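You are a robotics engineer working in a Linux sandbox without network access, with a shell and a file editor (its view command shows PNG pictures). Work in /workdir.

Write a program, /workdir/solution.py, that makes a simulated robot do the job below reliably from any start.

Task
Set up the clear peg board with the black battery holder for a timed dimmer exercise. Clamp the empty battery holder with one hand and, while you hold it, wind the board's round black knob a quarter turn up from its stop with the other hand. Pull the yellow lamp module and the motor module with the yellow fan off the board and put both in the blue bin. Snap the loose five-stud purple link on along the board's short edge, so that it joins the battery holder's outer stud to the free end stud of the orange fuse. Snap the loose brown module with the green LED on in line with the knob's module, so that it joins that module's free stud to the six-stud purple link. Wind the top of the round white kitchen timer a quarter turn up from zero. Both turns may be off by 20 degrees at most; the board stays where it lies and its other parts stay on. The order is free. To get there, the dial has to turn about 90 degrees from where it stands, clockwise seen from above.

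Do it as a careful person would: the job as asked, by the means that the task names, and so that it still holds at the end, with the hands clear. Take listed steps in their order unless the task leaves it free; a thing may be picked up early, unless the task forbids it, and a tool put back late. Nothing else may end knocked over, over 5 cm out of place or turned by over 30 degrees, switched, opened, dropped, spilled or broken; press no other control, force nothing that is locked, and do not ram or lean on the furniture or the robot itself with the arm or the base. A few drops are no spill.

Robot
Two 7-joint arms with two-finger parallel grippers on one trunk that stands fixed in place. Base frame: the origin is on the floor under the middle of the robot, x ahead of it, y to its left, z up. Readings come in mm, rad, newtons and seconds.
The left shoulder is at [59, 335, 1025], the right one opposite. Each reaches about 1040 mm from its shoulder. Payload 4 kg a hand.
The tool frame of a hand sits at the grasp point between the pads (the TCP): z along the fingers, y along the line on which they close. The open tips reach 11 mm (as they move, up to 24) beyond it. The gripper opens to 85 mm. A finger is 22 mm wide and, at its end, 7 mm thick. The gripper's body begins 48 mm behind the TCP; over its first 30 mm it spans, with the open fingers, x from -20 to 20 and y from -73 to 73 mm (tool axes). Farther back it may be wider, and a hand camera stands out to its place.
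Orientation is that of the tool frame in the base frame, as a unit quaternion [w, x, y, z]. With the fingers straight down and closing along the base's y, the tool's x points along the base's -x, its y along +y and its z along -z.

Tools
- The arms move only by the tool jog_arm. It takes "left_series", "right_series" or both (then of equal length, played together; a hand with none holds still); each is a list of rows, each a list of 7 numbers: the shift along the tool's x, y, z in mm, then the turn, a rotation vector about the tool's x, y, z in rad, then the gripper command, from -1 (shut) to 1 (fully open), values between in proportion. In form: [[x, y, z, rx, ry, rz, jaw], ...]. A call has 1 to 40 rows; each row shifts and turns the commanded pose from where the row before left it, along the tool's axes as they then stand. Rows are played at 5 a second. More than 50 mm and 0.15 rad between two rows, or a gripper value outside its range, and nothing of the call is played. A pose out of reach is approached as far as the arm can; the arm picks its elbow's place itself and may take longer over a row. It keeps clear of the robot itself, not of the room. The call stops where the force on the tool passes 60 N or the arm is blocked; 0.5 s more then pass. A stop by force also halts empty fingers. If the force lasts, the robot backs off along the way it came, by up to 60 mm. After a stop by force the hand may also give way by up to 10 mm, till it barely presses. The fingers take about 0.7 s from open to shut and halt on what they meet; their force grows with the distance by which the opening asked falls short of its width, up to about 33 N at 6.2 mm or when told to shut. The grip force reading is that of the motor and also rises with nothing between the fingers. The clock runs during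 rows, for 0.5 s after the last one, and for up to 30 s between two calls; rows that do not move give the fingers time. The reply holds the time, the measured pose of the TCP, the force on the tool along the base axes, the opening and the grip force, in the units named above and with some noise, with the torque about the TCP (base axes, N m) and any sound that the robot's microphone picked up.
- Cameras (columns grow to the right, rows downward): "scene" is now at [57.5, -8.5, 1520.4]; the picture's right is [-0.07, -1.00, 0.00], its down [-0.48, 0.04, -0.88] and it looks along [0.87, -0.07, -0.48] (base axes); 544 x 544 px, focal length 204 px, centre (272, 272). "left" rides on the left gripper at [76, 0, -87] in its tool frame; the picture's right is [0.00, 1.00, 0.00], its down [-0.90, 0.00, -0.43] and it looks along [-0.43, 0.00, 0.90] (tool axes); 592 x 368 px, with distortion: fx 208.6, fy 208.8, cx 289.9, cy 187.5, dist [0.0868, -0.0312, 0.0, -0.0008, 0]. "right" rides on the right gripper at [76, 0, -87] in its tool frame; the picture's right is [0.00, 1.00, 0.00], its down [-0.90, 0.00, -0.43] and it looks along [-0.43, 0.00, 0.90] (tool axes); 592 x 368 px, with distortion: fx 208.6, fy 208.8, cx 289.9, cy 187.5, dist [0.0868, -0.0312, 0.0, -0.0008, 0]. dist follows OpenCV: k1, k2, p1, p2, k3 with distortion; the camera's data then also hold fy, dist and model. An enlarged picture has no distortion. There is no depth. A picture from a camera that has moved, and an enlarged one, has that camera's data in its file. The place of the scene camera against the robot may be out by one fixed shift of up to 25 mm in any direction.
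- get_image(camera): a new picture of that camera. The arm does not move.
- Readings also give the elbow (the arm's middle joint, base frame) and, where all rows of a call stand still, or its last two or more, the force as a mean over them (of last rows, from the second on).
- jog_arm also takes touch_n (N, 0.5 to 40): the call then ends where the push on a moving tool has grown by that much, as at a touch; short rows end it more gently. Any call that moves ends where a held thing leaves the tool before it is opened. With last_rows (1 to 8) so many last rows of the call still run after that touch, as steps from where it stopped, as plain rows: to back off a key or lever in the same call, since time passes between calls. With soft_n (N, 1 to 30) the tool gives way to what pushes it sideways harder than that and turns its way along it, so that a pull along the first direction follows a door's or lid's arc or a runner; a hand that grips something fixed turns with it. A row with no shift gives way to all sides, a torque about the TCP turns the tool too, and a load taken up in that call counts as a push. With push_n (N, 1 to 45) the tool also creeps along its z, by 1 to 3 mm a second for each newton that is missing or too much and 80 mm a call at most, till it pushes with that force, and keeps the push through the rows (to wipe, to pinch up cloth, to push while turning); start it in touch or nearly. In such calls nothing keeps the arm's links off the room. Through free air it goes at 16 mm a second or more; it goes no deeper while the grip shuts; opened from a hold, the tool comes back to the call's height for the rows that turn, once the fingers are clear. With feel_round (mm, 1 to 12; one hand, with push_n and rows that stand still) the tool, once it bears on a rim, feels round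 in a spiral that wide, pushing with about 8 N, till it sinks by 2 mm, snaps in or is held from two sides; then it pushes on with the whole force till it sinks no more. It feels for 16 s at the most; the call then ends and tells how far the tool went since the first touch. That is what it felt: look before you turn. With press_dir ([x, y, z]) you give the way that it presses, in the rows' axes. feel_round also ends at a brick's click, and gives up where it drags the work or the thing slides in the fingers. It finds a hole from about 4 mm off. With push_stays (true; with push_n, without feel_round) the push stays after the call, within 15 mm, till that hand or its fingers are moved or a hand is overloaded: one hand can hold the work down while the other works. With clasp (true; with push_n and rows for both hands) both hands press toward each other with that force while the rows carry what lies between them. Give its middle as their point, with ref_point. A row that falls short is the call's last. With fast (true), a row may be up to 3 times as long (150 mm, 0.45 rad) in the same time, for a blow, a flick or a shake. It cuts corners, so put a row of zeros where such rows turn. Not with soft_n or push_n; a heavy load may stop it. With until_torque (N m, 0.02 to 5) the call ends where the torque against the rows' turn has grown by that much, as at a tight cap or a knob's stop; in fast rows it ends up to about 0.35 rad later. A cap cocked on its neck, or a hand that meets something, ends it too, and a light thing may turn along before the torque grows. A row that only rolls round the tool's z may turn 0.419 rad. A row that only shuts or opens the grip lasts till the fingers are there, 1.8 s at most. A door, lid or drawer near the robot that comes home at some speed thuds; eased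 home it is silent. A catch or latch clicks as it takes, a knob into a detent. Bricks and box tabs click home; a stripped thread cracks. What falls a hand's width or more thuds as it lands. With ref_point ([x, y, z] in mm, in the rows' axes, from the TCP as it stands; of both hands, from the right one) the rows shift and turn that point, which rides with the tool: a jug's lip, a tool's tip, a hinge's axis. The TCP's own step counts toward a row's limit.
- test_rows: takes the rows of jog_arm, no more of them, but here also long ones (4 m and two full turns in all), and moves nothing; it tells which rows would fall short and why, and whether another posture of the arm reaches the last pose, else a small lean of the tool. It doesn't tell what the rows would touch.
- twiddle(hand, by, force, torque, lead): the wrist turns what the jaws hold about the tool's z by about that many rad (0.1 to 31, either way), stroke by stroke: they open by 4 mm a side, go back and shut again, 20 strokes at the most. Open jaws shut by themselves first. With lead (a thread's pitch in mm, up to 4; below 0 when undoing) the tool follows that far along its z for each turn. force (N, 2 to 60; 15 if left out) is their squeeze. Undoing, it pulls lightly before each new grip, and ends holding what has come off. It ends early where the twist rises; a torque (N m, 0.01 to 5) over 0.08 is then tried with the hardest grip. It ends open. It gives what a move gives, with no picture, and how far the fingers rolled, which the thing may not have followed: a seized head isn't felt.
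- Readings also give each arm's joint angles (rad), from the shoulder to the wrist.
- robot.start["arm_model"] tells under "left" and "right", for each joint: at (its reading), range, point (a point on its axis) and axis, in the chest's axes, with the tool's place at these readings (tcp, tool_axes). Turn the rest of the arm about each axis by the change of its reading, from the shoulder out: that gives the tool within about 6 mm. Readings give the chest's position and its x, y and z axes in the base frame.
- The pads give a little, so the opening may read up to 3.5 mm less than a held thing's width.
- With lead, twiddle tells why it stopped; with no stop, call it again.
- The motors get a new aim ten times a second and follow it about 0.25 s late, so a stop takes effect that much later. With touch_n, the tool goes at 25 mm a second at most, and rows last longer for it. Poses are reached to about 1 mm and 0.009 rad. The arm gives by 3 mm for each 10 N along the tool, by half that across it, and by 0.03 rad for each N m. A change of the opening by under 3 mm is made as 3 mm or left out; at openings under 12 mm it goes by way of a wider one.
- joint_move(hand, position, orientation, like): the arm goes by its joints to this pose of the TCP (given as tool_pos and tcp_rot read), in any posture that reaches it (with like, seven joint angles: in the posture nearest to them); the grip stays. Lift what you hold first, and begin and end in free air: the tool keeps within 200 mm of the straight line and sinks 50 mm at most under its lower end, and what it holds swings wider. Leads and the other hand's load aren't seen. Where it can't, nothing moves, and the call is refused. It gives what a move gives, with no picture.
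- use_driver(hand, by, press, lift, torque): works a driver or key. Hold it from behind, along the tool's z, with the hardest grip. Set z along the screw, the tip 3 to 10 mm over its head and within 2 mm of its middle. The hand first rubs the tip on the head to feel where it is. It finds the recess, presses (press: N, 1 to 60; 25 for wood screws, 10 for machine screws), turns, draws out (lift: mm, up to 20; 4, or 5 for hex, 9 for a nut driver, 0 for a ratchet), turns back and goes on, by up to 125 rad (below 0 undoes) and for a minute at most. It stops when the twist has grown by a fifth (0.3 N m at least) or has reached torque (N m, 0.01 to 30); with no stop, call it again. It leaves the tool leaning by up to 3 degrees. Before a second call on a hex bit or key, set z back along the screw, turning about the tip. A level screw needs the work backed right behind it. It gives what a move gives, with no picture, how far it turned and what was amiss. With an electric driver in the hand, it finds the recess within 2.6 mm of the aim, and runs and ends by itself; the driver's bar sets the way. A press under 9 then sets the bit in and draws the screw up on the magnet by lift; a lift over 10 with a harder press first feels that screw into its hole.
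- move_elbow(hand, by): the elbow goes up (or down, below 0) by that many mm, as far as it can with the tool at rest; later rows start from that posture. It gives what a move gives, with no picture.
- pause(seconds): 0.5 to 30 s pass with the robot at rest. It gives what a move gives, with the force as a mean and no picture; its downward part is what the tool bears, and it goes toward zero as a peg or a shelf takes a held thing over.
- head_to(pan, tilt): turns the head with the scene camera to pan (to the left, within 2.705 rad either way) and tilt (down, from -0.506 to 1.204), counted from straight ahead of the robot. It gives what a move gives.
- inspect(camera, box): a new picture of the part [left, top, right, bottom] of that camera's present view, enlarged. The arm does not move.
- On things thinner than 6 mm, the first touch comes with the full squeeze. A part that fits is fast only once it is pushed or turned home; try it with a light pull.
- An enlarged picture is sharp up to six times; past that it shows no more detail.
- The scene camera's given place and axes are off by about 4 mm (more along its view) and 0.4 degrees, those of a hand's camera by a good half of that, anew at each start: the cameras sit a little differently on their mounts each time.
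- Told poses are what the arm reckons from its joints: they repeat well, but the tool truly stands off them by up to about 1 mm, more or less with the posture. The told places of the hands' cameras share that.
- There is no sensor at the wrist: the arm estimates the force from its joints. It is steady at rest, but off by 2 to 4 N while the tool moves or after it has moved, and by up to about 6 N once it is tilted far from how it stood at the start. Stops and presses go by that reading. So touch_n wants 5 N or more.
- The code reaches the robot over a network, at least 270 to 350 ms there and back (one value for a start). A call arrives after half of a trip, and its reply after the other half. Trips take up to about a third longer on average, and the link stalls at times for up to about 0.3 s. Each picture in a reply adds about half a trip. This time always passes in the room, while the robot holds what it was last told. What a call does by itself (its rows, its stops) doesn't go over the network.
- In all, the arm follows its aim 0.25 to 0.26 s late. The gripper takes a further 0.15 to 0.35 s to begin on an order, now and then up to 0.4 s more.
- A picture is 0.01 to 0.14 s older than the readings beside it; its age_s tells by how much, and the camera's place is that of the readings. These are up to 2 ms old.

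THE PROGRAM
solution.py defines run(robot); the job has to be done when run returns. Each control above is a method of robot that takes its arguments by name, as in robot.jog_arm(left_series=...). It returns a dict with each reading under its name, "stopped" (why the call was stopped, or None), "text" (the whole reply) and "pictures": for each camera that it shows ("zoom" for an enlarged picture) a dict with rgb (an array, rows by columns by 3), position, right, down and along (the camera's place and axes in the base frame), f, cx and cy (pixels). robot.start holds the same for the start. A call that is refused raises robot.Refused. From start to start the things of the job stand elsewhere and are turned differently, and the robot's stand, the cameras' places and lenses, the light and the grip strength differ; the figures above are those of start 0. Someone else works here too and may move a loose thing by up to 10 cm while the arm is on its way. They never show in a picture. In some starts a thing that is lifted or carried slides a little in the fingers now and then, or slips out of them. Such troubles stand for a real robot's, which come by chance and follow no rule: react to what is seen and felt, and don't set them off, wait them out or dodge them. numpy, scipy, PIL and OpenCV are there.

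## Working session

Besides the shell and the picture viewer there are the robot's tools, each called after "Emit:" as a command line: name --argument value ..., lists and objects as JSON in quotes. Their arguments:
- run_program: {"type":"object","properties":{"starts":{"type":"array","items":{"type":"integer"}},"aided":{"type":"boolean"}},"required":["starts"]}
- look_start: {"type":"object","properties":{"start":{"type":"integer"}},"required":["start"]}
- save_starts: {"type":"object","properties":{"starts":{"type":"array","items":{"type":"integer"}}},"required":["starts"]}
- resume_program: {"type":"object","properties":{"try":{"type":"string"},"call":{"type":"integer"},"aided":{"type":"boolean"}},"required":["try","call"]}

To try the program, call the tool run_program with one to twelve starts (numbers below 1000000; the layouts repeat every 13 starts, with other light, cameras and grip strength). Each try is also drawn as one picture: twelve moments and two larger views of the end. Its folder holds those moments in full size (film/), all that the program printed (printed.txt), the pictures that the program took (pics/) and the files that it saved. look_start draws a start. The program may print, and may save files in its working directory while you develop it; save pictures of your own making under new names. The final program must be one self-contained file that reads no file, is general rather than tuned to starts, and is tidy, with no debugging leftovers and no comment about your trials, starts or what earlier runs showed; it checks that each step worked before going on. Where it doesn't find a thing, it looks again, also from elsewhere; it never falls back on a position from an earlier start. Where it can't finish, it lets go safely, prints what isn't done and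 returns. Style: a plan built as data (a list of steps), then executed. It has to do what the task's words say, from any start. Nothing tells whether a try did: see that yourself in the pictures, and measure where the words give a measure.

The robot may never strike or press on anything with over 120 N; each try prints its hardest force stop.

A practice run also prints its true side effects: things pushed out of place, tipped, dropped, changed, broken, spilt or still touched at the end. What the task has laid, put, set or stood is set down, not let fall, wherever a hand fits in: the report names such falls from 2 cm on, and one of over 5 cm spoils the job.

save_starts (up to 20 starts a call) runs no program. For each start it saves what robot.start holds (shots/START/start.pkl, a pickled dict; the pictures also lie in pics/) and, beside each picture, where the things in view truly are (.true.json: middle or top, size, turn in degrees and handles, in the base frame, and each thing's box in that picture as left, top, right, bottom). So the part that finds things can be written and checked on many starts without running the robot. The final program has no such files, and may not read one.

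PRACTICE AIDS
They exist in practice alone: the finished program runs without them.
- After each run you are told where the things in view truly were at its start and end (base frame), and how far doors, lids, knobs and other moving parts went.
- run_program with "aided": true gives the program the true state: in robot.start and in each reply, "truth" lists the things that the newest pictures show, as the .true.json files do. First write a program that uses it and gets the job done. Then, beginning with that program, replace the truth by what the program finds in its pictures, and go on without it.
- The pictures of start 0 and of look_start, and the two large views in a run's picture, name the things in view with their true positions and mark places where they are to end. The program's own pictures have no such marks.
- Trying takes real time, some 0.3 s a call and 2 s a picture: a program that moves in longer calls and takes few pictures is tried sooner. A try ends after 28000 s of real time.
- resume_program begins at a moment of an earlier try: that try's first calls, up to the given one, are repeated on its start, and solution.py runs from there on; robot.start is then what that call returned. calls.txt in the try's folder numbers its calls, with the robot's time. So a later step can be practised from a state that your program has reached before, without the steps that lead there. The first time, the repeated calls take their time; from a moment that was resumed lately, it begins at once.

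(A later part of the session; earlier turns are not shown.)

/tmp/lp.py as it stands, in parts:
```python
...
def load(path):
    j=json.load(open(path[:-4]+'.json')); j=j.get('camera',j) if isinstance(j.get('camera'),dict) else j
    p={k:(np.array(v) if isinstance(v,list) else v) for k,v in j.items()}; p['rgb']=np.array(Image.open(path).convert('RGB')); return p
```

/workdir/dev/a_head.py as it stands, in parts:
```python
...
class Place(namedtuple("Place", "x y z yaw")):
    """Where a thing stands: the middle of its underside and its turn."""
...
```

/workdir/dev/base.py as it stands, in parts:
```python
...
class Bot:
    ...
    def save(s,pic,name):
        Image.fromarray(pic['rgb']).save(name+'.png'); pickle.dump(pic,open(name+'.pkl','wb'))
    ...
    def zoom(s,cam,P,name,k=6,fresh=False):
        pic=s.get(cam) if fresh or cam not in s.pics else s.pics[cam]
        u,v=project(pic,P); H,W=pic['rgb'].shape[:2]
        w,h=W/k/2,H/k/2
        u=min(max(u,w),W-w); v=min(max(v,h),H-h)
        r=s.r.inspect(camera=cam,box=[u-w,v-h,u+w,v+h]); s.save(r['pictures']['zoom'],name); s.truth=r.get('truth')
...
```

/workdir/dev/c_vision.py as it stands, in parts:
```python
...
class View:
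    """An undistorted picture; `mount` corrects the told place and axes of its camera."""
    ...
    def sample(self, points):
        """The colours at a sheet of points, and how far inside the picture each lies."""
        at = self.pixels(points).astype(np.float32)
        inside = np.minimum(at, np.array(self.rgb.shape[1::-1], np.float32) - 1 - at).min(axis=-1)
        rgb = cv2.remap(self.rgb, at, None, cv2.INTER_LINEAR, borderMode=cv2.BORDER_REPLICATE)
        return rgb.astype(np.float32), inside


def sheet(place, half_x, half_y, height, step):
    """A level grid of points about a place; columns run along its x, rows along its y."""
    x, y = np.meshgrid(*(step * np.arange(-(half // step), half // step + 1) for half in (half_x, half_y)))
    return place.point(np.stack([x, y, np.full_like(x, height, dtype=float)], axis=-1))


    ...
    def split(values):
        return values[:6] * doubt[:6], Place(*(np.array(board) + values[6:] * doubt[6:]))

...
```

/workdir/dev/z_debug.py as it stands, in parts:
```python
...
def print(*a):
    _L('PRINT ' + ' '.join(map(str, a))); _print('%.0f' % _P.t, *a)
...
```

```bash
cd /workdir/dev; cat e_job.py
```

```text
# ---------------------------------------------------------------- the steps

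QUARTER = 90.0
KNOB_OPENING, PINCH_DEPTH = 28.0, 7.5


class Job(Bench):
    """The steps of the job. Each can be begun again from wherever it broke off."""

    def __init__(self, robot):
        super().__init__(robot)
        self.bin_contents = np.empty((0, 3))
        self.dial_turn = 0.0

    # ------------------------------------------------------------ getting ready

    def find_things(self):
        self.survey([BOARD, BLUE_BIN, RED_BIN, TIMER], self.overview())
        self.place(BOARD)

    def calibrate_hand(self, index):
        """Learn where a hand's camera sits, from three views of the board and one touch."""
        arm = self.arms[index]
        arm.opening = 85.0
        sightings, places = [], []
        for aside in (-80.0 * arm.side, 80.0 * arm.side, 0.0):
            board = self.place(BOARD)
            self.go(arm, self.vantage(arm, board.pose.at, 250.0, aside=aside))
            view = self.look(arm, board.point(block(-150, 130, -110, 90, 10, 10)))
            place = self.spot(BOARD, [view], board, (230.0, 230.0))
            place = place and fit_board(view, place, BOARD_STUDS, 7, 30.0)
            if place:
                sightings.append((view.picture, *sight_studs(view, place, BOARD_STUDS, 2.5)))
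                places.append(place)
                self.places[BOARD.name] = place
        if len(places) < 2 or max(place.distance(places[0]) for place in places) > 20:
            self.search(BOARD)
            raise Trouble("the views of the board do not agree")
        _, board = adjust(sightings, places[-1], HAND_DOUBT + [50, 50, 30, 20])
        stud = board.point(PROBE_STUD)
        grips = (Pose(stud + UP * fingertip(0), attitude(board.yaw + heading)) for heading in range(0, 360, 90))
        pose, = easiest(((self.effort(arm, pose, hand_points(40), self.obstacles(BOARD)), pose) for pose in grips),
                        BOARD.name)
        arm.opening = 0.0
        self.go(arm, pose.raised(35))
        with arm.visit(pose.raised(-14), 0.0, touch=True) as touched:
            if not touched:
                raise Trouble("the board was not felt where it was seen")
            arm.level = self.level = board.z + arm.measured.at[2] - pose.at[2]
        self.mounts[arm.name], self.places[BOARD.name] = adjust(
            sightings, board._replace(z=arm.level), HAND_DOUBT + [50, 50, 0.01, 20])

    def calibrate_head(self):
        """Learn where the head's camera sits from the measured board, then find all things anew."""
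        self.park()
        self.face(0.0)
        board = self.place(BOARD)
        view = self.look(None, board.point(block(-180, 170, -140, 130, 10, 10)))
        seen = self.spot(BOARD, [view], board, (220.0, 220.0))
        seen = seen and fit_board(view, seen, BOARD_STUDS, 6, 30.0)
        if not seen:
            raise Trouble("the head camera cannot make out the board")
        sighting = (view.picture, *sight_studs(view, seen, BOARD_STUDS, 2.5))
        self.mounts["scene"], _ = adjust([sighting], board, HEAD_DOUBT + [0.01] * 4)
        self.survey([BLUE_BIN, RED_BIN, TIMER, LINK, LED], self.overview())

    # ------------------------------------------------------------ taking parts

    def carrier(self, part):
        return next((arm for arm in self.arms if arm.load and arm.load.part is part), None)

    def take(self, arm, part, place, pose):
        """Go in, grip a part and lift it."""
        with arm.visit(pose, arm.opening):
            arm.grip(0.0)
            if abs(arm.width - part.width) > 3:
                raise Trouble("the fingers did not close on the %s" % part.name)
            arm.load = Load(part, squared(arm.measured.inverse().times(place.pose)), pose)
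            self.places.pop(part.name, None)
            self.seated = [other for other in self.seated if other is not part]
            arm.line(pose.raised(24), 4.0)
        self.sounds.clear()
        return arm

    def pull_off(self, part):
        """Pull a module off the board, held by one end so that the other can reach deep into the bin."""
        def plan():
            seat, options = self.seat(part), []
            for arm in self.arms:
                poses = [Pose(seat.point([0, 27.0 * end, 5.5]), attitude(seat.yaw + 90 * end, -25.0))
                         .backed(fingertip(part.width)) for end in (1, -1)]
                efforts = [self.effort(arm, pose, hand_points(32), self.obstacles(BOARD)) for pose in poses]
                if not math.isinf(min(efforts)):
                    pose = poses[np.argmin(efforts)]
                    cost = self.way_into_bin(arm, part, pose.inverse().times(seat.pose))[0]
                    options.append((0.3 * min(efforts) + cost, arm, pose))
            return easiest(options, part.name)

        arm, pose = self.close_in(BOARD, plan, 32.0)
        return self.take(arm, part, self.seat(part), pose)

    def pick_up(self, part, then):
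        """Pick up a loose part; `then` tells the effort of what is to be done with a given hold."""
        opening = part.width + 12

        def plan():
            place, options = self.place(part), []
            obstacles = self.obstacles(BOARD) if self.over_board(place) else self.obstacles()
            for arm, end, along, lean in itertools.product(self.arms, (1, -1), (0, 14, -14), (0, 4, 8, 12)):
                axes = arm.leaned(attitude(place.yaw + 90 * end), place, lean)
                tip = place.point([0, along, 2.0 + 0.15 * lean])
                pose = Pose(tip, axes).backed(fingertip(part.width))
                effort = self.effort(arm, pose, hand_points(opening), obstacles) + 2 * lean + abs(along)
                options.append((effort, arm, pose))
            options = sorted((option for option in options if option[0] < math.inf), key=lambda option: option[0])
            options = [option for arm in self.arms for option in [o for o in options if o[1] is arm][:3]]
            return easiest(((effort + then(arm, part, pose.inverse().times(place.pose))[0], arm, pose)
                            for effort, arm, pose in options), part.name)

        arm, pose = self.close_in(part, plan, opening)
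        return self.take(arm, part, self.place(part), pose)

    def release(self, arm):
        width, arm.load = arm.load.part.width, None
        arm.grip(width + 9)

    # ------------------------------------------------------------ into the bin

    def look_into_bin(self, arm=None):
        """Measure the bin, and note the spots of its floor on which something lies."""
        view = self.locate(BLUE_BIN, arm)
        floor = sheet(self.place(BLUE_BIN), 56.0, 96.0, BIN_FLOOR + 7, 8.0)
        rgb, inside = view.sample(floor)
        taken = (colours(rgb)["blue"] < 0.2) & (rgb.max(axis=-1) > 40) & (inside > 0)
        self.bin_contents = self.place(BLUE_BIN).local(floor[taken])

    def way_into_bin(self, arm, part, hold):
        """The cost of the gentlest way to set a held part down in the bin, its outer pose and its inner."""
        bin_ = self.place(BLUE_BIN)
        held = hold.point(np.vstack(part.shape))
        points = np.vstack([held, hand_points(part.width + 9)])
        shoulder = bin_.local(arm.shoulder)

        def poses(values):
            x, y, heading, pitch, slant, fall = values
            axes = (Rotation.from_euler("z", heading[:, None], degrees=True).as_matrix() @ DOWNWARD
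                    @ Rotation.from_euler("y", pitch[:, None], degrees=True).as_matrix())
            inner = np.column_stack([x, y, BIN_FLOOR + fall - (axes[:, 2] @ held.T).min(axis=1)])
            back = -axes[:, :, 1][:, [1, 0]] * [-1, 1] * np.tan(np.radians(slant))[:, None]
            outer = inner + np.column_stack([back, np.ones(len(x))]) * (BIN_RIM + 15 - BIN_FLOOR - fall)[:, None]
            return axes, outer, inner

        def cost(values):
            axes, outer, inner = poses(values)
            cloud = points @ axes.transpose(0, 2, 1)
            breach = 0.0
            for at in np.linspace(outer, inner, 9):
                span = np.linalg.norm(at - HAND * axes[:, :, 2] - shoulder, axis=1)
                breach = np.maximum.reduce([breach + 0 * span, 6 - room_in_bin(cloud + at[:, None]), span - STRETCH + 4])
            lying = cloud[:, :len(held)] + inner[:, None]
            crowding = 0.0
            if len(self.bin_contents):
                apart = np.linalg.norm(lying[:, ::3, None, :2] - self.bin_contents[:, :2], axis=-1).min(axis=(1, 2))
                crowding = 0.3 * np.maximum(25 - apart, 0)
            return values[5] + 0.15 * lying[..., 2].mean(axis=1) + crowding + 20 * breach

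        heading = bearing(-shoulder)
        bounds = [(-55, 55), (-100, 85), (heading - 60, heading + 60), (-10, 55), (0, 55), (0, 100)]
        best = differential_evolution(cost, bounds, popsize=10, maxiter=110, tol=0.002, mutation=(0.4, 0.8),
                                      recombination=0.9, seed=0, polish=False, vectorized=True, updating="deferred")
        axes, outer, inner = (array[0] for array in poses(best.x[:, None]))
        return best.fun, bin_.pose.times(Pose(outer, axes)), bin_.pose.times(Pose(inner, axes))

    def stow(self, part):
        arm = self.carrier(part)
        if not arm:
            self.look_into_bin()
            arm = self.pull_off(part) if self.is_seated(part) else self.pick_up(part, self.way_into_bin)
        for _ in range(3):
            expected = self.place(BLUE_BIN)
            cost, outer, inner = self.way_into_bin(arm, part, arm.load.hold)
            self.go(arm, outer)
            if not self.measure(arm, BLUE_BIN):
                self.look_into_bin(arm)
            elif self.place(BLUE_BIN).distance(expected) < 5:
                break
        else:
            raise Trouble("the bin is never where it was last seen")
        with arm.visit(inner.raised(-3), part.width + 9, touch=True):
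            if arm.measured.at[2] - inner.at[2] > 18:
                raise Trouble("something in the bin is in the way")
            self.release(arm)
        self.look_into_bin(arm)

    # ------------------------------------------------------------ the knob

    def sight_knob(self, arm):
        """Where the hand's camera sees the knob, and its turn from the stop; None if it doesn't show."""
        board = self.place(BOARD)._replace(z=arm.level)
        seen = knob_top(self.look(arm, board.point(KNOB + block(-20, 20, -20, 20, -5, 5))), board.point(KNOB))
        return seen and (seen[0], (board.yaw - seen[1] + 45.0) % 360.0 - 45.0)

    def gauge_knob(self, arm, pinch):
        """Roll the open hand round the knob: the pinch that is centred on it, and its turn.

        An error of the camera turns with the hand and the knob does not, which tells them apart.
        """
        equations, sides, turns = [0.15 * np.eye(4)[2:]], [np.zeros(2)], []
        for pose in (pinch.turned(-QUARTER), pinch.turned(-QUARTER / 2), pinch):
            arm.line(pose)
            seen = self.sight_knob(arm)
            if seen:
                equations.append(np.hstack([np.eye(2), pose.axes[:2, :2]]))
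                sides.append(seen[0][:2])
                turns.append(seen[1])
        if not turns or np.ptp(turns) > 12:
            raise Trouble("the line on the knob cannot be made out")
        middle = np.linalg.lstsq(np.vstack(equations), np.concatenate(sides), rcond=None)[0][:2]
        return Pose(np.append(middle, pinch.at[2]), pinch.axes), float(np.median(turns))

    def turn_knob(self, arm, pinch):
        """Turn the knob in a light, well centred pinch: any other levers its module off the pegs."""
        for squeeze in (0.7, 0.7, 0.8, 0.85, 0.9, None):
            pinch, turned = self.gauge_knob(arm, pinch)
            if abs(QUARTER - turned) < 9:
                return
            if squeeze:
                arm.settle(pinch)
                arm.grip(KNOB_WIDTH - squeeze)
                arm.line(pinch.turned(turned - QUARTER - 3))
                arm.grip(KNOB_OPENING)
        raise Trouble("the knob stands at %.0f degrees" % turned)

    def two_hand_poses(self):
        """The hand that clamps the holder and its pose, and the pose in which the other pinches the knob."""
        board, obstacles, options = self.place(BOARD), self.obstacles(BOARD), []
        for clamp, winder in (self.arms, self.arms[::-1]):
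            tip = board.point(HOLDER)
            grips = [(lean, Pose(tip, clamp.leaned(attitude(board.yaw + 90 * end), tip, lean)).backed(fingertip(62)))
                     for end in (1, -1) for lean in (0, 5, 10, 15)]
            grips = [(self.effort(clamp, pose, hand_points(66), obstacles) + 2 * lean, pose) for lean, pose in grips]
            for heading in range(0, 360, 30):
                pinch = Pose(board.point(KNOB) - UP * PINCH_DEPTH, attitude(heading)).backed(fingertip(KNOB_WIDTH))
                sweep = [pinch.turned(-angle) for angle in (0, 30, 60, 95)]
                effort = max(self.effort(winder, pose, hand_points(KNOB_OPENING), obstacles) for pose in sweep)
                if math.isinf(effort) or not winder.reaches(*sweep):
                    continue
                for grip_effort, grip in grips:
                    if grip_effort < math.inf:
                        room = winder.gap_to(clamp, grip, sweep + [sweep[-1].backed(HOVER)])
                        options.append((effort + grip_effort + 2 * max(0.0, 70 - room) if room > 12 else math.inf,
                                        clamp, grip, pinch))
        return easiest(options, "battery holder and the knob at once")

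    def wind_knob(self):
        clamp, *poses = self.two_hand_poses()
        winder = self.other(clamp)
        grip, pinch = (self.place(BOARD).pose.inverse().times(pose) for pose in poses)
        _, grip = self.close_in(BOARD, lambda: (clamp, self.place(BOARD).pose.times(grip)), HOLDER_WIDTH + 9)
        pinch = self.place(BOARD)._replace(z=winder.level).pose.times(pinch)
        with clamp.visit(grip, HOLDER_WIDTH + 9):
            clamp.grip(HOLDER_WIDTH - 2)
            if abs(clamp.width - HOLDER_WIDTH - 0.5) > 1.8:
                raise Trouble("the fingers did not close on the battery holder")
            winder.opening = KNOB_OPENING
            try:
                self.go(winder, pinch.turned(-QUARTER).backed(HOVER), alone=False)
                with winder.visit(pinch.turned(-QUARTER), KNOB_OPENING):
                    self.turn_knob(winder, pinch)
            finally:
                self.park(winder)

    # ------------------------------------------------------------ pressing

    def press(self, arm, pose, depth):
        """Push down with shut fingers, harder each time, until something snaps. True if it did."""
        snaps = self.sounds["snap"]
        arm.grip(0.0)
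        with arm.visit(pose.raised(-depth), 0.0, touch=True) as touched:
            for force in (12, 16, 20, 25) if touched else ():
                arm.push(force)
                if self.sounds["snap"] > snaps:
                    return True
        return False

    def way_to_press(self, point, yaw):
        """The hand, and its pose with shut fingers on a point, their broad side along `yaw`."""
        options = [(arm, Pose(point, attitude(yaw + end)).backed(fingertip(0))) for arm in self.arms for end in (0, 180)]
        return easiest(((self.effort(arm, pose, hand_points(0), self.obstacles(BOARD))
                         + 0.05 * np.linalg.norm(pose.at - arm.pose.at), arm, pose) for arm, pose in options), BOARD.name)

    def reseat(self):
        """If more joints were heard to pop than to snap, press the parts that the hands have strained."""
        for spot in PRESS_SPOTS:
            if self.sounds["pop"] > self.sounds["snap"]:
                self.press(*self.close_in(BOARD, lambda: self.way_to_press(
                    self.place(BOARD).point(spot), self.place(BOARD).yaw), 0.0), 5.0)
        self.sounds.clear()

    # ------------------------------------------------------------ snapping parts on

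    def way_onto_seat(self, arm, part, hold):
        """The effort of laying a held part on its studs, and the hand's pose for it."""
        seat, options = self.seat(part), []
        for end in (0, 180):
            pose = seat.child(0, 0, 0, end).pose.times(hold.inverse())
            options.append((self.effort(arm, pose, hand_points(part.width + 9), self.obstacles(BOARD)), pose))
        return min(options, key=lambda option: option[0])

    def off_seat(self, part):
        """How far the farther end stud of a part is from the stud that it belongs on."""
        ends = [place.point(part.studs[[0, -1]])[:, :2] for place in (self.place(part), self.seat(part))]
        return cdist(*ends).min(axis=1).max()

    def lay_on_seat(self, arm):
        part = arm.load.part

        def plan():
            return easiest([(effort, arm, pose) for effort, pose in [self.way_onto_seat(arm, part, arm.load.hold)]],
                           "place of the " + part.name)

        _, pose = self.close_in(BOARD, plan, 0.0)
        with arm.visit(pose.raised(-2), part.width + 9, touch=True):
            if arm.measured.at[2] - pose.at[2] > 8:
                raise Trouble("something is in the way of the %s" % part.name)
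            self.places[part.name] = self.seat(part)
            self.release(arm)

    def press_home(self, part):
        def plan():
            place = self.place(part)
            return self.way_to_press(place.point([0, 0, STUD_TOP if part is LINK else PLATE]), place.yaw + 90)

        arm, pose = self.close_in(part, plan, part.width + 12)
        if not self.measure(arm, BOARD) or self.off_seat(part) > 3:
            raise Trouble("the %s does not lie on its studs" % part.name)
        if not self.press(arm, pose, 6.0):
            raise Trouble("the %s did not snap" % part.name)
        self.seated.append(part)

    def snap_on(self, part):
        if self.carrier(part) or self.off_seat(part) > 3:
            self.lay_on_seat(self.carrier(part) or self.pick_up(part, self.way_onto_seat))
        self.press_home(part)

    # ------------------------------------------------------------ the timer

    def read_scale(self):
        self.face(0.0)
        view = self.look(None, self.place(TIMER).point(block(-45, 45, -45, 45, 20, 70)))
        return dial_scale(view, fit_outline([view], "white", DIAL_SHAPE, [self.place(TIMER)], 3.0)[1])

    def turn_dial(self, angle):
        """One stroke: grip the dial alone and turn it, pressing the timer's base onto the bench."""
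        pivot = np.array([-5.0, 0.0, fingertip(2 * DIAL_RADIUS)])

        def plan():
            point, obstacles, options = self.place(TIMER).point([0, 0, DIAL_GRIP]), self.obstacles(TIMER), []
            for arm, pitch, aside in itertools.product(self.arms, range(0, 41, 5), range(-90, 91, 15)):
                turns = [attitude(arm.outward(point) + aside + angle * share, pitch) for share in (0.5, 0.0, -0.5)]
                sweep = [Pose(point - axes @ pivot, axes) for axes in turns]
                effort = max(self.effort(arm, pose, hand_points(80), obstacles) for pose in sweep)
                options.append((effort + 0.5 * pitch + 0.02 * np.linalg.norm(point - arm.pose.at), arm, sweep[0]))
            return easiest(options, TIMER.name)

        arm, pose = self.close_in(TIMER, plan, 80.0)
        before = self.read_scale()
        down = -UP @ pose.axes
        press = turn("y", math.degrees(math.atan2(down[0], down[2])) / 3) @ down
        with arm.visit(pose, 80.0):
            arm.grip(0.0)
            if abs(arm.width - 2 * DIAL_RADIUS) > 3:
                raise Trouble("the fingers did not close on the dial")
            count = math.ceil(abs(angle) / 3)
            rows = [[0.0, 0.0, 0.0, *map(float, down * math.radians(angle) / count), -1.0]] * count
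            arm.push(12, press_dir=press.tolist())
            arm.push(12, rows + arm.rows([arm.pose] * 2), press_dir=press.tolist(), ref_point=pivot.tolist())
            arm.grip(80.0)
            arm.line(arm.drawn_in(arm.pose.backed(45)))
        self.measure(arm, TIMER)
        turned = dial_shift(before, self.read_scale(), angle + 6)
        self.dial_turn += angle if turned is None else turned
        return turned

    def wind_timer(self):
        """Wind in short strokes, a little past the mark, since the dial runs back."""
        for _ in range(7):
            missing = QUARTER + 6 - self.dial_turn
            if missing < 7:
                return
            self.turn_dial(min(missing, 33.0))
        raise Trouble("the dial has turned only %.0f degrees" % self.dial_turn)

    # ------------------------------------------------------------ the end

    def check_board(self):
        view = self.locate(BOARD)

    def let_go(self):
        """Put back whatever is still held, and take the hands away."""
        for arm in self.arms:
            if arm.load:
                taken = arm.load.taken
                self.go(arm, taken.backed(HOVER))
                with arm.visit(taken, arm.load.part.width + 9, touch=True):
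                    self.release(arm)
        self.park()


Step = namedtuple("Step", "text action arguments needed")

PLAN = [
    Step("find the things", Job.find_things, (), True),
    Step("calibrate the left hand", Job.calibrate_hand, (0,), True),
    Step("calibrate the right hand", Job.calibrate_hand, (1,), True),
    Step("calibrate the head camera", Job.calibrate_head, (), False),
    Step("put the lamp module in the blue bin", Job.stow, (LAMP,), False),
    Step("put the fan module in the blue bin", Job.stow, (FAN,), False),
    Step("clamp the holder and wind the knob", Job.wind_knob, (), False),
    Step("press the board's parts home", Job.reseat, (), False),
    Step("snap on the five-stud link", Job.snap_on, (LINK,), False),
    Step("snap on the LED module", Job.snap_on, (LED,), False),
    Step("check the board", Job.check_board, (), False),
    Step("wind the timer", Job.wind_timer, (), False),
    Step("take the hands clear", Job.let_go, (), False),
]
ATTEMPTS = 4


def attempt(job, step):
    """Carry out a step, beginning again after trouble. True if it worked."""
    for _ in range(ATTEMPTS):
        try:
            step.action(job, *step.arguments)
            return True
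        except (Trouble, job.robot.Refused) as trouble:
            print("%s: %s" % (step.text, trouble))
    return False


def run(robot):
    job = Job(robot)
    undone = []
    for index, step in enumerate(PLAN):
        if not attempt(job, step):
            attempt(job, PLAN[-1])
            undone += PLAN[index:-1] if step.needed else [step]
            if step.needed:
                break
    print("Not done: " + "; ".join(step.text for step in undone) if undone else "All steps are done.")
```

```bash
cd /workdir/dev; cat z_debug.py y_knob.py; cat /tmp/lp.py; cat base.py | head -120
```

```text
# ---- debugging tail
import traceback
np.set_printoptions(precision=1, suppress=True, linewidth=200)
_NAMES = {BOARD.name: 'practice board', BLUE_BIN.name: 'spares bin', TIMER.name: 'dial', LINK.name: 'five-stud link', LED.name: 'green led module', LAMP.name: 'lamp module', FAN.name: 'fan motor'}
_LOG = []
class _Proxy:
    def __init__(s, robot):
        s.r = robot; s.start = robot.start; s.Refused = robot.Refused; s.T = {}; s.t = 0; s.n = 0; s.last = {}
    def __getattr__(s, name):
        def call(**k):
            r = getattr(s.r, name)(**k); s.n += 1; s.t = r.get('time', s.t)
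            if r.get('truth') is not None:
                s.last = {t['name']: t for t in r['truth']}; s.T.update(s.last)
            heard = [l for l in r['text'].splitlines() if l.startswith('heard') or 'reach' in l]
            if name in ('jog_arm', 'twiddle'):
                h = k.get('hand') or ('left' if 'left_series' in k else 'right')
                opts = {a: b for a, b in k.items() if 'series' not in a and a in ('touch_n', 'push_n', 'by')}
                _L('  %s %s n=%d %s p=%s F=%s w=%.1f g=%.0f q7=%.2f %s %s' % (name[:3], h[0], len(k.get(h + '_series', [])), opts or '', np.array(r[h + '_tool_pos']), np.array(r[h + '_contact_force']), r[h + '_width'], r[h + '_gripper_force'], r[h + '_joint angles'][6], (r['stopped'] or '')[15:75], heard or ''))
            return r
        return call
def _L(text):
    _LOG.append('%3d %5.1f %s' % (_P.n, _P.t, text))
_measure = Bench.measure
def _m(self, arm, thing):
    v = _measure(self, arm, thing); p = self.places.get(thing.name); t = _P.last.get(_NAMES[thing.name])
    _L('MEASURE %s %s %s %s truth %s' % (arm.name[0], thing.name, 'ok' if v else 'FAILED', np.array(p), t and (t['centre'], t.get('yaw'), t.get('tilt'), t.get('now'))))
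    return v
Bench.measure = _m
def _wrap(owner, name, show):
    f = getattr(owner, name) if owner else globals()[name]
    def g(*a, **k):
        r = f(*a, **k); _L('%s %s' % (name.upper(), show(r, *a))); return r
    setattr(owner, name, g) if owner else globals().__setitem__(name, g)
_wrap(Bench, 'survey', lambda r, s, things, v: {t.name: np.array(s.places.get(t.name)) for t in things})
_wrap(Job, 'sight_knob', lambda r, *a: (r and (r[0].round(2).tolist(), round(r[1])), _P.T.get('dimmer knob', {}).get('now')))
_wrap(Job, 'gauge_knob', lambda r, *a: (r[0].at.round(2).tolist(), r[1]))
_wrap(None, 'dial_shift', lambda r, *a: (r, _P.T.get('dial', {}).get('now')))
_wrap(Job, 'off_seat', lambda r, *a: round(r, 1))
_attempt = attempt
def attempt(job, step):
    _L('== %s %s' % (step.text, dict(+job.sounds) or '')); return _attempt(job, step)
_print = print
def print(*a):
    _L('PRINT ' + ' '.join(map(str, a))); _print('%.0f' % _P.t, *a)
_run = run
def run(robot):
    global _P
    _P = _Proxy(robot)
    try:
        _run(_P)
    except Exception:
        _print(traceback.format_exc()[-900:])
    _print('sounds', [(l.split()[1], l[l.index('heard') + 7:-2]) for l in _LOG if 'heard' in l])
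    open('log.txt', 'w').write('\n'.join(_LOG) + '\n')
PLAN = [s for s in PLAN if s.action in (Job.find_things, Job.calibrate_hand, Job.wind_knob, Job.reseat, Job.let_go)]
import sys,json,glob; sys.path.insert(0,'/workdir')
from solution import *
from PIL import Image
np.set_printoptions(precision=1,suppress=True,linewidth=180)
def load(path):
    j=json.load(open(path[:-4]+'.json')); j=j.get('camera',j) if isinstance(j.get('camera'),dict) else j
    p={k:(np.array(v) if isinstance(v,list) else v) for k,v in j.items()}; p['rgb']=np.array(Image.open(path).convert('RGB')); return p
import numpy as np, pickle, math
from scipy.spatial.transform import Rotation as Rot
from PIL import Image
np.set_printoptions(precision=2,suppress=True,linewidth=200)
def q2R(q): return Rot.from_quat([q[1],q[2],q[3],q[0]]).as_matrix()
def R2q(R):
    q=Rot.from_matrix(R).as_quat(); return [float(q[3]),float(q[0]),float(q[1]),float(q[2])]
DOWN=np.diag([-1.,1.,-1.])
def Rz(a): c,s=math.cos(a),math.sin(a); return np.array([[c,-s,0],[s,c,0],[0,0,1.]])
def Ry(a): c,s=math.cos(a),math.sin(a); return np.array([[c,0,s],[0,1,0],[-s,0,c]])
def Rx(a): c,s=math.cos(a),math.sin(a); return np.array([[1,0,0],[0,c,-s],[0,s,c]])
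rad=math.radians
def tool(cam_az,pitch=0,roll=0):
    "cam_az: azimuth of tool x (camera side); pitch>0: fingers point toward the camera side"
    return Rz(rad(cam_az))@np.diag([1.,-1,-1])@Ry(rad(pitch))@Rx(rad(roll))
def wrap(a): return (a+np.pi)%(2*np.pi)-np.pi
LIM=np.array([3.054,2.199,3.054,2.53,3.054,2.042,3.054])
def ik(h,p,R,sw=0):
    sg=1 if h=='left' else -1
    S=np.array([60,330*sg,1025.]); W=np.array(p)-309.5*R[:,2]; L1,L2=420.7,314.3
    d=np.linalg.norm(W-S)
    if d>L1+L2-0.5: return None
    n=(W-S)/d; a=(L1*L1-L2*L2+d*d)/(2*d); r=math.sqrt(L1*L1-a*a)
    up=np.array([0,0,1.])-n*n[2]; up/=np.linalg.norm(up); out=np.cross(up,n)*sg
    E=S+a*n+r*(math.cos(sw)*up+math.sin(sw)*out)
    u=(E-S)/L1; a1=math.atan2(u[1],u[0]); q2=math.acos(u[2]); M=Rz(a1)@Ry(q2)
    f=M.T@(W-E)/L2; a3=math.atan2(f[1],f[0]); q4=math.acos(f[2]); M=M@Rz(a3)@Ry(q4)
    T=M.T@R@np.diag([-1.,-1,1]); a5=math.atan2(T[1,2],T[0,2]); q6=math.acos(T[2,2]); a7=math.atan2(T[2,1],-T[2,0])
    return np.array([-sg*a1,q2,sg*a3,q4,sg*a5,q6,sg*a7])
def project(pic,P):
    d=np.array(P,float)-pic['position']
    x,y,z=d@pic['right'],d@pic['down'],d@pic['along']
    x/=z;y/=z
    if 'dist' in pic:
        k1,k2,p1,p2,k3=pic['dist']; r2=x*x+y*y; g=1+k1*r2+k2*r2*r2+k3*r2**3
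        x,y=x*g+2*p1*x*y+p2*(r2+2*x*x),y*g+p1*(r2+2*y*y)+2*p2*x*y
    return pic['cx']+pic['f']*x,pic['cy']+pic.get('fy',pic['f'])*y
def J(w): return float(np.clip(w/42.5-1,-1,1))
STD=('time','left_','right_','chest','head')
class Bot:
    def __init__(s,robot):
        s.r=robot; s.last=robot.start; s.jaw={'left':1.,'right':1.}; s.n=0; s.pics=dict(robot.start.get('pictures',{})); s.cmd={h:s.meas(h) for h in ('left','right')}
        for h in s.jaw: s.jaw[h]=-1. if s.last[h+'_gripper_force']>15 else J(s.last[h+'_width'])
    def meas(s,h): return np.array(s.last[h+'_tool_pos'],float),q2R(s.last[h+'_tcp_rot'])
    def pose(s,h): return s.cmd[h]
    def jog(s,h,rows,**k):
        s.last=s.r.jog_arm(**{h+'_series':rows},**k)
        p,R=s.cmd[h]
        for r in rows: p=p+R@np.array(r[:3]); R=R@Rot.from_rotvec(r[3:6]).as_matrix()
        s.cmd[h]=(p,R)
        if s.last['stopped'] or 'push_n' in k or np.linalg.norm(p-s.meas(h)[0])>6: s.cmd[h]=s.meas(h)
    def say(s,tag,h):
        L=s.last
        extra=[l for l in L['text'].split('\n') if not l.startswith(STD) and 'joints allow' not in l]
        print(f"{L['time']:.1f} {tag} {h[0]} p={L[h+'_tool_pos']} F={L[h+'_contact_force']} T={L[h+'_wrist_torque']} w={L[h+'_width']} g={L[h+'_gripper_force']}",'STOP' if L['stopped'] else '',[e[:150] for e in extra if 'as much as was asked' not in e] or '')
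    def rows(s,h,p,R,step=45,rstep=0.14,jaw=None):
        p0,R0=s.pose(h)
        rv=Rot.from_matrix(R0.T@R).as_rotvec()
        n=max(1,int(np.ceil(max(np.linalg.norm(p-p0)/step,np.linalg.norm(rv)/rstep))))
        if jaw is not None: s.jaw[h]=jaw
        out=[];Rc=R0
        for i in range(n):
            d=Rc.T@((p-p0)/n)
            out.append([*map(float,d),*map(float,rv/n),s.jaw[h]])
            Rc=Rc@Rot.from_rotvec(rv/n).as_matrix()
        return out
    def move(s,h,p,R=None,step=45,jaw=None,still=0,rstep=0.14,**k):
        if R is None: R=s.pose(h)[1]
        rows=s.rows(h,np.array(p,float),R,step,rstep,jaw=jaw)+[[0,0,0,0,0,0,s.jaw[h]]]*still
        for i in range(0,len(rows),40):
            s.jog(h,rows[i:i+40],**k)
            if s.last['stopped']: break
        s.say('move %s'%np.round(p,1),h)
        return s.last
    def raw(s,h,rows,**k):
        s.jog(h,[[*map(float,r),s.jaw[h]] for r in rows],**k); s.say('raw %s'%np.sum(rows,0),h); return s.last
    def shift(s,h,d,n=1,still=0,**k):
        R=s.pose(h)[1]; return s.raw(h,[[*(R.T@np.array(d,float)/n),0,0,0]]*n+[[0]*6]*still,**k)
    def grip(s,h,w):
        s.jaw[h]=J(w); return s.raw(h,[[0]*6]*2)
    def jm(s,h,p,R,sw=0.2):
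        q=ik(h,p,R,sw)
        s.last=s.r.joint_move(hand=h,position=[float(x) for x in p],orientation=R2q(R),like=[float(x) for x in q])
        s.cmd[h]=(np.array(p,float),R)
        s.say('jm %s'%np.round(p,1),h); print('    like',q,'got',s.last[h+'_joint angles'])
    def save(s,pic,name):
        Image.fromarray(pic['rgb']).save(name+'.png'); pickle.dump(pic,open(name+'.pkl','wb'))
    def get(s,cam,name=None):
        r=s.r.get_image(camera=cam); p=r['pictures'][cam]; s.pics[cam]=p; s.truth=r.get('truth')
        if name: s.save(p,name)
        return p
    def zoom(s,cam,P,name,k=6,fresh=False):
        pic=s.get(cam) if fresh or cam not in s.pics else s.pics[cam]
        u,v=project(pic,P); H,W=pic['rgb'].shape[:2]
        w,h=W/k/2,H/k/2
        u=min(max(u,w),W-w); v=min(max(v,h),H-h)
        r=s.r.inspect(camera=cam,box=[u-w,v-h,u+w,v+h]); s.save(r['pictures']['zoom'],name); s.truth=r.get('truth')
    def tr(s,*names):
        for t in s.truth or []:
            if any(n in t['name'] for n in names): print('      T',t['name'],t['centre'],'yaw',t.get('yaw'),'tilt',t.get('tilt'),t.get('now',''))
class Frame:
    def __init__(s,x,y,yaw): s.c=np.array([x,y,0.]); s.yaw=yaw; s.R=Rz(rad(yaw))
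    def __call__(s,x,y,z): return s.c+s.R@np.array([x,y,z],float)
def pause(b,t,h):
    b.last=b.r.pause(seconds=t); b.say('pause',h)
```

```bash
cd /workdir/runs; for s in 33 30; do echo "=== $s"; sed -n '/== clamp/,$p' 036_start$s/log.txt | cut -c1-190 | head -48; done
```

```text
=== 33
 29  79.1 == clamp the holder and wind the knob 
 30  87.0   jog r n=30  p=[ 554.1  -11.8 1048.5] F=[ 0.6 -0.6  0.6] w=68.8 g=0 q7=-2.01  
 31  88.3   jog r n=2  p=[ 554.4  -11.5 1006.4] F=[0.2 0.3 1.3] w=68.8 g=0 q7=-2.00  
 32  88.3 MEASURE r peg board ok [459.8  53.2 899.9 177.6] truth None
 33  91.1   jog r n=2  p=[554.4 -11.2 985.4] F=[ 1.7 -0.4  1.2] w=68.8 g=0 q7=-1.99  
 34  94.0   jog r n=10 {'touch_n': 8.0} p=[555.2 -11.1 935.5] F=[ 0.9 -1.4  0.3] w=68.8 g=0 q7=-1.97  
 35  95.6   jog r n=2  p=[555.2 -11.2 936. ] F=[ 1.  -1.4  0.5] w=59.5 g=20 q7=-1.97  
 36 102.8   jog l n=28  p=[ 420.3  110.4 1017. ] F=[ 1.  -2.3 -0.6] w=27.9 g=0 q7=2.53  ['heard: pop']
 37 106.7   jog l n=15 {'touch_n': 8.0} p=[419.8 110.6 946.3] F=[ 1.4 -0.5 -0.1] w=27.9 g=0 q7=2.53  
 38 107.8   jog l n=1  p=[419.9 110.6 946.8] F=[ 1.5 -0.7 -0.3] w=27.9 g=0 q7=2.53  
 39 107.8 SIGHT_KNOB (([420.28, 111.15, 930.5], 0), None)
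 40 110.9   jog l n=7  p=[420.1 110.9 946.2] F=[-0.1 -2.1 -2.2] w=27.9 g=0 q7=1.82  
 41 110.9 SIGHT_KNOB (([420.88, 111.15, 930.5], 2), None)
 42 114.0   jog l n=7  p=[420.5 110.9 946.2] F=[ 1.1 -2.9 -0.4] w=27.9 g=0 q7=1.10  
 43 114.0 SIGHT_KNOB (([415.78, 114.6, 930.5], -6), None)
 43 114.0 GAUGE_KNOB ([416.74, 110.18, 946.66], -0.3824224446623816)
 44 117.0   jog l n=6  p=[416.4 109.9 946.4] F=[ 1.4 -1.6 -0.6] w=27.9 g=0 q7=1.10  
 45 119.1   jog l n=6  p=[416.7 109.8 946. ] F=[ 0.8 -0.7  0.3] w=27.9 g=0 q7=1.10  
 46 120.8   jog l n=2  p=[417.2 109.6 946.4] F=[ 2.9 -1.4  0.1] w=17.2 g=3 q7=1.10  
 47 124.3   jog l n=13  p=[416.8 109.6 946.4] F=[ 1.5 -1.8  0.4] w=16.8 g=3 q7=2.57  
 48 126.0   jog l n=2  p=[416.8 109.5 946.4] F=[ 1.6 -2.1  0.4] w=27.6 g=0 q7=2.57  
 49 127.0   jog l n=1  p=[416.8 109.5 946.4] F=[ 2.4 -1.3  0.4] w=27.6 g=0 q7=2.52  
 50 127.0 SIGHT_KNOB (([419.08, 108.6, 930.5], 90), None)
 51 130.2   jog l n=7  p=[416.6 109.4 946.3] F=[-0.1 -2.  -1.7] w=27.6 g=0 q7=1.80  
 52 130.2 SIGHT_KNOB (([419.08, 108.6, 930.5], 90), None)
 53 133.4   jog l n=7  p=[417.  109.2 946.7] F=[ 0.8 -2.5  0.3] w=27.6 g=0 q7=1.10  
 54 133.4 SIGHT_KNOB (([424.48, 112.8, 930.5], 194), None)
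 55 137.9   jog l n=13  p=[ 420.4  110.6 1016. ] F=[-0.4 -1.2 -0.5] w=27.6 g=0 q7=2.56  
 56 144.4   jog l n=28  p=[ 299.   469.3 1179.9] F=[-0.2 -2.8  1.5] w=27.6 g=0 q7=0.47  
 57 146.2   jog r n=2  p=[555.3 -11.2 935.8] F=[ 1.3 -1.3 -0.1] w=68.8 g=0 q7=-1.97  
 58 148.0   jog r n=5  p=[555.1 -11.3 986.4] F=[ 0.8 -0.8 -0.4] w=68.8 g=0 q7=-1.99  
 58 148.0 PRINT clamp the holder and wind the knob: the line on the knob cannot be made out
 59 150.4   jog r n=3  p=[ 554.9  -10.6 1005.1] F=[ 1.  -1.3 -0.9] w=68.8 g=0 q7=-1.99  
 60 150.4 MEASURE r peg board ok [459.   50.9 899.9 178.4] truth None
 61 152.9   jog r n=1  p=[555.5 -11.9 986.3] F=[ 0.  -1.1  0. ] w=68.8 g=0 q7=-1.97  
 62 155.9   jog r n=10 {'touch_n': 8.0} p=[555.4 -12.2 935.6] F=[0.9 1.1 0.2] w=68.8 g=0 q7=-1.96  
 63 157.9   jog r n=2  p=[555.5 -12.3 936.2] F=[1.  1.1 0. ] w=59.5 g=20 q7=-1.96  
 64 164.5   jog l n=28  p=[ 419.7  108.4 1016.6] F=[ 1.4 -1.4 -1.7] w=27.6 g=0 q7=2.55  
 65 168.2   jog l n=14 {'touch_n': 8.0} p=[418.9 108.2 946.8] F=[ 1.4 -1.9  0.6] w=27.6 g=0 q7=2.52  
 66 169.2   jog l n=1  p=[418.8 108.2 947.3] F=[ 1.1 -1.7  0.5] w=27.6 g=0 q7=2.52  
 67 169.2 SIGHT_KNOB (([418.75, 108.79, 930.5], 90), None)
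 68 172.3   jog l n=7  p=[418.7 108.2 947.6] F=[ 1.5 -2.4  0.6] w=27.6 g=0 q7=1.82  
 69 172.3 SIGHT_KNOB (([419.05, 108.64, 930.5], 90), None)
 70 175.5   jog l n=7  p=[418.2 108.6 947.4] F=[ 1.8 -1.6 -0.5] w=27.6 g=0 q7=1.10  
 71 175.5 SIGHT_KNOB (([414.25, 112.09, 930.5], -6), None)
 72 179.8   jog l n=13  p=[ 419.3  109.  1017.1] F=[ 1.4 -2.1 -1.5] w=27.6 g=0 q7=2.56  
 73 186.3   jog l n=28  p=[ 301.   469.7 1180.1] F=[ 2.6 -1.7  1.8] w=27.6 g=0 q7=0.47  
 74 188.0   jog r n=2  p=[555.5 -12.3 936.3] F=[ 1.2 -1.1 -0.5] w=68.4 g=0 q7=-1.96  
=== 30
 29  75.9 == clamp the holder and wind the knob 
 30  81.7   jog r n=21  p=[ 300.8 -471.6 1178.7] F=[ 0.8 -1.3  0.5] w=0.0 g=34 q7=0.48  
 31  86.3   jog l n=15  p=[ 437.3  137.7 1003.5] F=[-0.2 -0.2  0.4] w=68.4 g=0 q7=-1.29  
 32  86.3 MEASURE l peg board ok [466.9  28.7 899.2 -43.3] truth None
 33  88.8   jog l n=1  p=[436.7 139.3 985.9] F=[0.4 0.  0.6] w=68.4 g=0 q7=-1.29  
 34  91.6   jog l n=10 {'touch_n': 8.0} p=[436.5 139.4 935.6] F=[-0.4 -1.4  0.4] w=68.4 g=0 q7=-1.29  
 35  93.5   jog l n=2  p=[436.6 139.3 935.8] F=[-1.1 -1.7 -0.1] w=59.2 g=20 q7=-1.29  
 36  98.3   jog r n=17  p=[ 459.   -39.9 1016.5] F=[ 0.4 -0.5  0.2] w=28.0 g=0 q7=-1.67  ['heard: pop']
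 37 102.1   jog r n=15 {'touch_n': 8.0} p=[459.3 -41.5 945.1] F=[ 1.  -1.1 -0.2] w=28.0 g=0 q7=-1.67  
 38 103.1   jog r n=1  p=[459.4 -41.4 945.5] F=[ 1.2 -1.1 -0.2] w=28.0 g=0 q7=-1.67  
 39 103.1 SIGHT_KNOB (([458.3, -41.2, 929.5], 1), None)
 40 106.1   jog r n=7  p=[459.8 -41.6 945.2] F=[-1.1 -0.7  0.3] w=28.0 g=0 q7=-0.97  
 41 106.1 SIGHT_KNOB (([463.25, -45.25, 929.5], 171), None)
 42 109.1   jog r n=7  p=[460.2 -41.5 945.6] F=[ 0.6 -0.9 -1. ] w=28.0 g=0 q7=-0.27  
 43 109.1 SIGHT_KNOB (([457.85, -41.95, 929.5], 1), None)
 44 113.4   jog r n=13  p=[ 458.9  -40.  1016.3] F=[ 0.  -1.7 -0.4] w=28.0 g=0 q7=-1.66  
 45 117.7   jog r n=17  p=[ 298.4 -470.1 1179.5] F=[-0.3 -0.8  0.4] w=28.0 g=0 q7=0.46  
 46 119.3   jog l n=2  p=[436.7 139.1 935.6] F=[-0.6 -1.7  0.7] w=68.4 g=0 q7=-1.29  
 47 121.1   jog l n=5  p=[436.5 139.2 985.9] F=[-0.6 -1.2 -0.4] w=68.4 g=0 q7=-1.29  
 47 121.1 PRINT clamp the holder and wind the knob: the line on the knob cannot be made out
 48 123.3   jog l n=3  p=[ 436.5  139.3 1005.5] F=[-0.7 -0.5 -1.5] w=68.4 g=0 q7=-1.29  
 49 123.3 MEASURE l peg board ok [466.7  29.4 899.2 -43.3] truth None
 50 126.0   jog l n=2  p=[436.7 140.1 984.7] F=[-0.9 -0.1  1.2] w=68.4 g=0 q7=-1.29  
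 51 128.8   jog l n=10 {'touch_n': 8.0} p=[436.8 140.  934.5] F=[0.2 0.1 0.9] w=68.4 g=0 q7=-1.29  
 52 130.6   jog l n=2  p=[436.9 140.  935. ] F=[0.2 0.1 1. ] w=59.2 g=20 q7=-1.29  
 53 134.8   jog r n=17  p=[ 458.7  -40.  1016.2] F=[ 1.2 -1.4 -0.9] w=28.0 g=0 q7=-1.68  
 54 138.7   jog r n=15 {'touch_n': 8.0} p=[458.5 -39.5 945.8] F=[ 0.5 -2.1  0. ] w=28.0 g=0 q7=-1.69  
 55 139.7   jog r n=1  p=[458.6 -39.5 946.2] F=[ 0.4 -2.1  0.1] w=28.0 g=0 q7=-1.69  
 56 139.7 SIGHT_KNOB (([458.29, -40.95, 929.5], 1), None)
 57 142.7   jog r n=7  p=[458.2 -39.1 945.7] F=[ 1.6 -1.7 -0.5] w=28.0 g=0 q7=-1.00  
 58 142.7 SIGHT_KNOB (([462.94, -44.55, 929.5], 161), None)
 59 145.7   jog r n=7  p=[458.2 -39.2 946.1] F=[-0.8 -2.4  1.4] w=28.0 g=0 q7=-0.32  
 60 145.7 SIGHT_KNOB (([458.14, -41.7, 929.5], 1), None)
 61 149.9   jog r n=13  p=[ 458.8  -39.3 1015.7] F=[-0.3 -0.5 -0.2] w=28.0 g=0 q7=-1.70  
 62 154.1   jog r n=17  p=[ 300.2 -471.3 1179.4] F=[ 0.8 -1.1 -0.2] w=28.0 g=0 q7=0.49  
 63 155.8   jog l n=2  p=[436.9 139.8 935. ] F=[ 0.6 -0.4  0.9] w=68.8 g=0 q7=-1.29  
 64 157.6   jog l n=5  p=[437.2 140.2 984.9] F=[-1.1 -0.8 -0.6] w=68.8 g=0 q7=-1.29  
 64 157.6 PRINT clamp the holder and wind the knob: the line on the knob cannot be made out
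 65 159.7   jog l n=3  p=[ 435.9  140.2 1005.1] F=[-0.5 -1.5 -0.1] w=68.8 g=0 q7=-1.29  
 66 159.7 MEASURE l peg board ok [466.9  29.3 899.2 -43.3] truth None
 67 162.1   jog l n=1  p=[436.7 140.8 984.7] F=[ 0.1 -1.4  0.4] w=68.8 g=0 q7=-1.28  
 68 164.9   jog l n=10 {'touch_n': 8.0} p=[436.7 140.5 935.1] F=[ 0.1  0.  -0.2] w=68.8 g=0 q7=-1.29  
 69 166.4   jog l n=2  p=[436.8 140.5 935.2] F=[0.  0.  0.5] w=59.6 g=20 q7=-1.29  
 70 170.6   jog r n=17  p=[ 460.4  -40.4 1014.1] F=[ 0.5 -1.5 -0.3] w=28.0 g=0 q7=-1.71  ['heard: snap']
 71 174.3   jog r n=14 {'touch_n': 8.0} p=[458.4 -40.1 946. ] F=[ 0.8 -1.4  0. ] w=28.0 g=0 q7=-1.71  
 72 175.3   jog r n=1  p=[458.5 -40.  946.4] F=[ 0.8 -1.5 -0.2] w=28.0 g=0 q7=-1.71  
 73 175.3 SIGHT_KNOB (([458.34, -40.99, 929.5], 1), None)
 74 178.3   jog r n=7  p=[458.9 -40.1 945.9] F=[ 0.9 -0.9  0.1] w=28.0 g=0 q7=-1.02  
```

```bash
cd /workdir/runs; ls 036_start33/pics | head -40; sed -n 30,45p 036_start33/calls.txt | cut -c1-150; grep -h "SIGHT" 036_start28/log.txt | cut -c1-100; python3 - <<'E'
import json,glob
t=json.load(open(sorted(glob.glob('/workdir/shots/0/pics/*scene*.true.json'))[0]))
t=t if isinstance(t,list) else list(t.values())[0]
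for x in t: print(str(x)[:230])
E
```

```text
000_left.json
000_left.png
000_right.json
000_right.png
000_scene.json
000_scene.png
006_scene.json
006_scene.png
007_zoom.json
007_zoom.png
008_zoom.json
008_zoom.png
009_zoom.json
009_zoom.png
010_zoom.json
010_zoom.png
011_zoom.json
011_zoom.png
012_zoom.json
012_zoom.png
015_zoom.json
015_zoom.png
018_zoom.json
018_zoom.png
021_zoom.json
021_zoom.png
029_zoom.json
029_zoom.png
033_zoom.json
033_zoom.png
035_zoom.json
035_zoom.png
044_zoom.json
044_zoom.png
053_zoom.json
053_zoom.png
056_zoom.json
056_zoom.png
058_zoom.json
058_zoom.png
30 87.0 s jog_arm
31 88.3 s jog_arm
32 88.7 s inspect
33 91.1 s jog_arm
34 94.0 s jog_arm
35 95.6 s jog_arm
36 102.8 s jog_arm
37 106.7 s jog_arm
38 107.8 s jog_arm
39 108.1 s inspect
40 110.9 s jog_arm
41 111.3 s inspect
42 114.0 s jog_arm
43 114.5 s inspect
44 117.0 s jog_arm
45 119.1 s jog_arm
 38 100.2 SIGHT_KNOB (([476.9, 40.9, 930.5], 0), None)
 40 103.1 SIGHT_KNOB (([476.9, 41.2, 930.5], 0), None)
 42 106.1 SIGHT_KNOB (([476.45, 41.5, 930.5], 0), None)
 52 124.7 SIGHT_KNOB (([476.15, 40.6, 930.5], 92), None)
 54 127.6 SIGHT_KNOB (([476.3, 41.05, 930.5], 92), None)
 56 130.6 SIGHT_KNOB (([481.1, 45.4, 930.5], 182), None)Traceback (most recent call last):
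  File "<stdin>", line 4, in <module>
TypeError: 'float' object is not iterable
```

```bash
cd /workdir/runs; python3 - <<'E'
import sys; sys.path.insert(0,'/tmp')
from lp import *
import glob
rows=[]
for run,pt in (('036_start33',[420,110.5,930.5]),('036_start30',[458.3,-41.3,929.5]),('036_start28',[476.5,41,930.5])):
    fs=[f for f in sorted(glob.glob(run+'/pics/*zoom.png')) if int(f.split('/')[-1][:3])>=50]
    ims=[]
    for f in fs:
        p=load(f)
        if np.linalg.norm(p['position']-pt)>150: continue
        v=View(p,np.zeros(6))
        rgb,_=v.sample(sheet(Place(*pt,0.),16,16,0,0.16)); ims.append(np.clip(rgb*1.8,0,255).astype(np.uint8)[::-1]); print(f,end=' ')
        if len(ims)==6: break
    while len(ims)<6: ims.append(ims[0]*0)
    rows.append(np.hstack(ims))
Image.fromarray(np.vstack(rows)).save('/tmp/k.png')
E
```

```text
Traceback (most recent call last):
  File "<stdin>", line 12, in <module>
TypeError: print() got an unexpected keyword argument 'end'
```

View /tmp/k.png

```text
The path /tmp/k.png does not exist. Please provide a valid path.
```

```bash
cd /workdir/runs; cat > /tmp/lp.py <<'E'
import sys,json,glob,builtins
from PIL import Image
for f in ('a_head','b_arm','c_vision','d_bench','e_job'): exec(open('/workdir/dev/%s.py'%f).read())
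np.set_printoptions(precision=1,suppress=True,linewidth=180)
def load(path):
    j=json.load(open(path[:-4]+'.json')); j=j.get('camera',j) if isinstance(j.get('camera'),dict) else j
    p={k:(np.array(v) if isinstance(v,list) else v) for k,v in j.items()}; p['rgb']=np.array(Image.open(path).convert('RGB')); return p
E
python3 - <<'E'
import sys; sys.path.insert(0,'/tmp')
from lp import *
import glob
rows=[]
for run,pt in (('036_start33',[420,110.5,930.5]),('036_start30',[458.3,-41.3,929.5]),('036_start28',[476.5,41,930.5])):
    fs=[f for f in sorted(glob.glob(run+'/pics/*zoom.png')) if int(f.split('/')[-1][:3])>=50]
    ims=[]
    for f in fs:
        p=load(f)
        if np.linalg.norm(p['position']-pt)>150: continue
        v=View(p,np.zeros(6))
        rgb,_=v.sample(sheet(Place(*pt,0.),16,16,0,0.16)); ims.append(np.clip(rgb*1.8,0,255).astype(np.uint8)[::-1])
        if len(ims)==6: break
    while len(ims)<6: ims.append(ims[0]*0)
    rows.append(np.hstack(ims))
Image.fromarray(np.vstack(rows)).save('/tmp/k.png')
E
```

```text
(no output)
```

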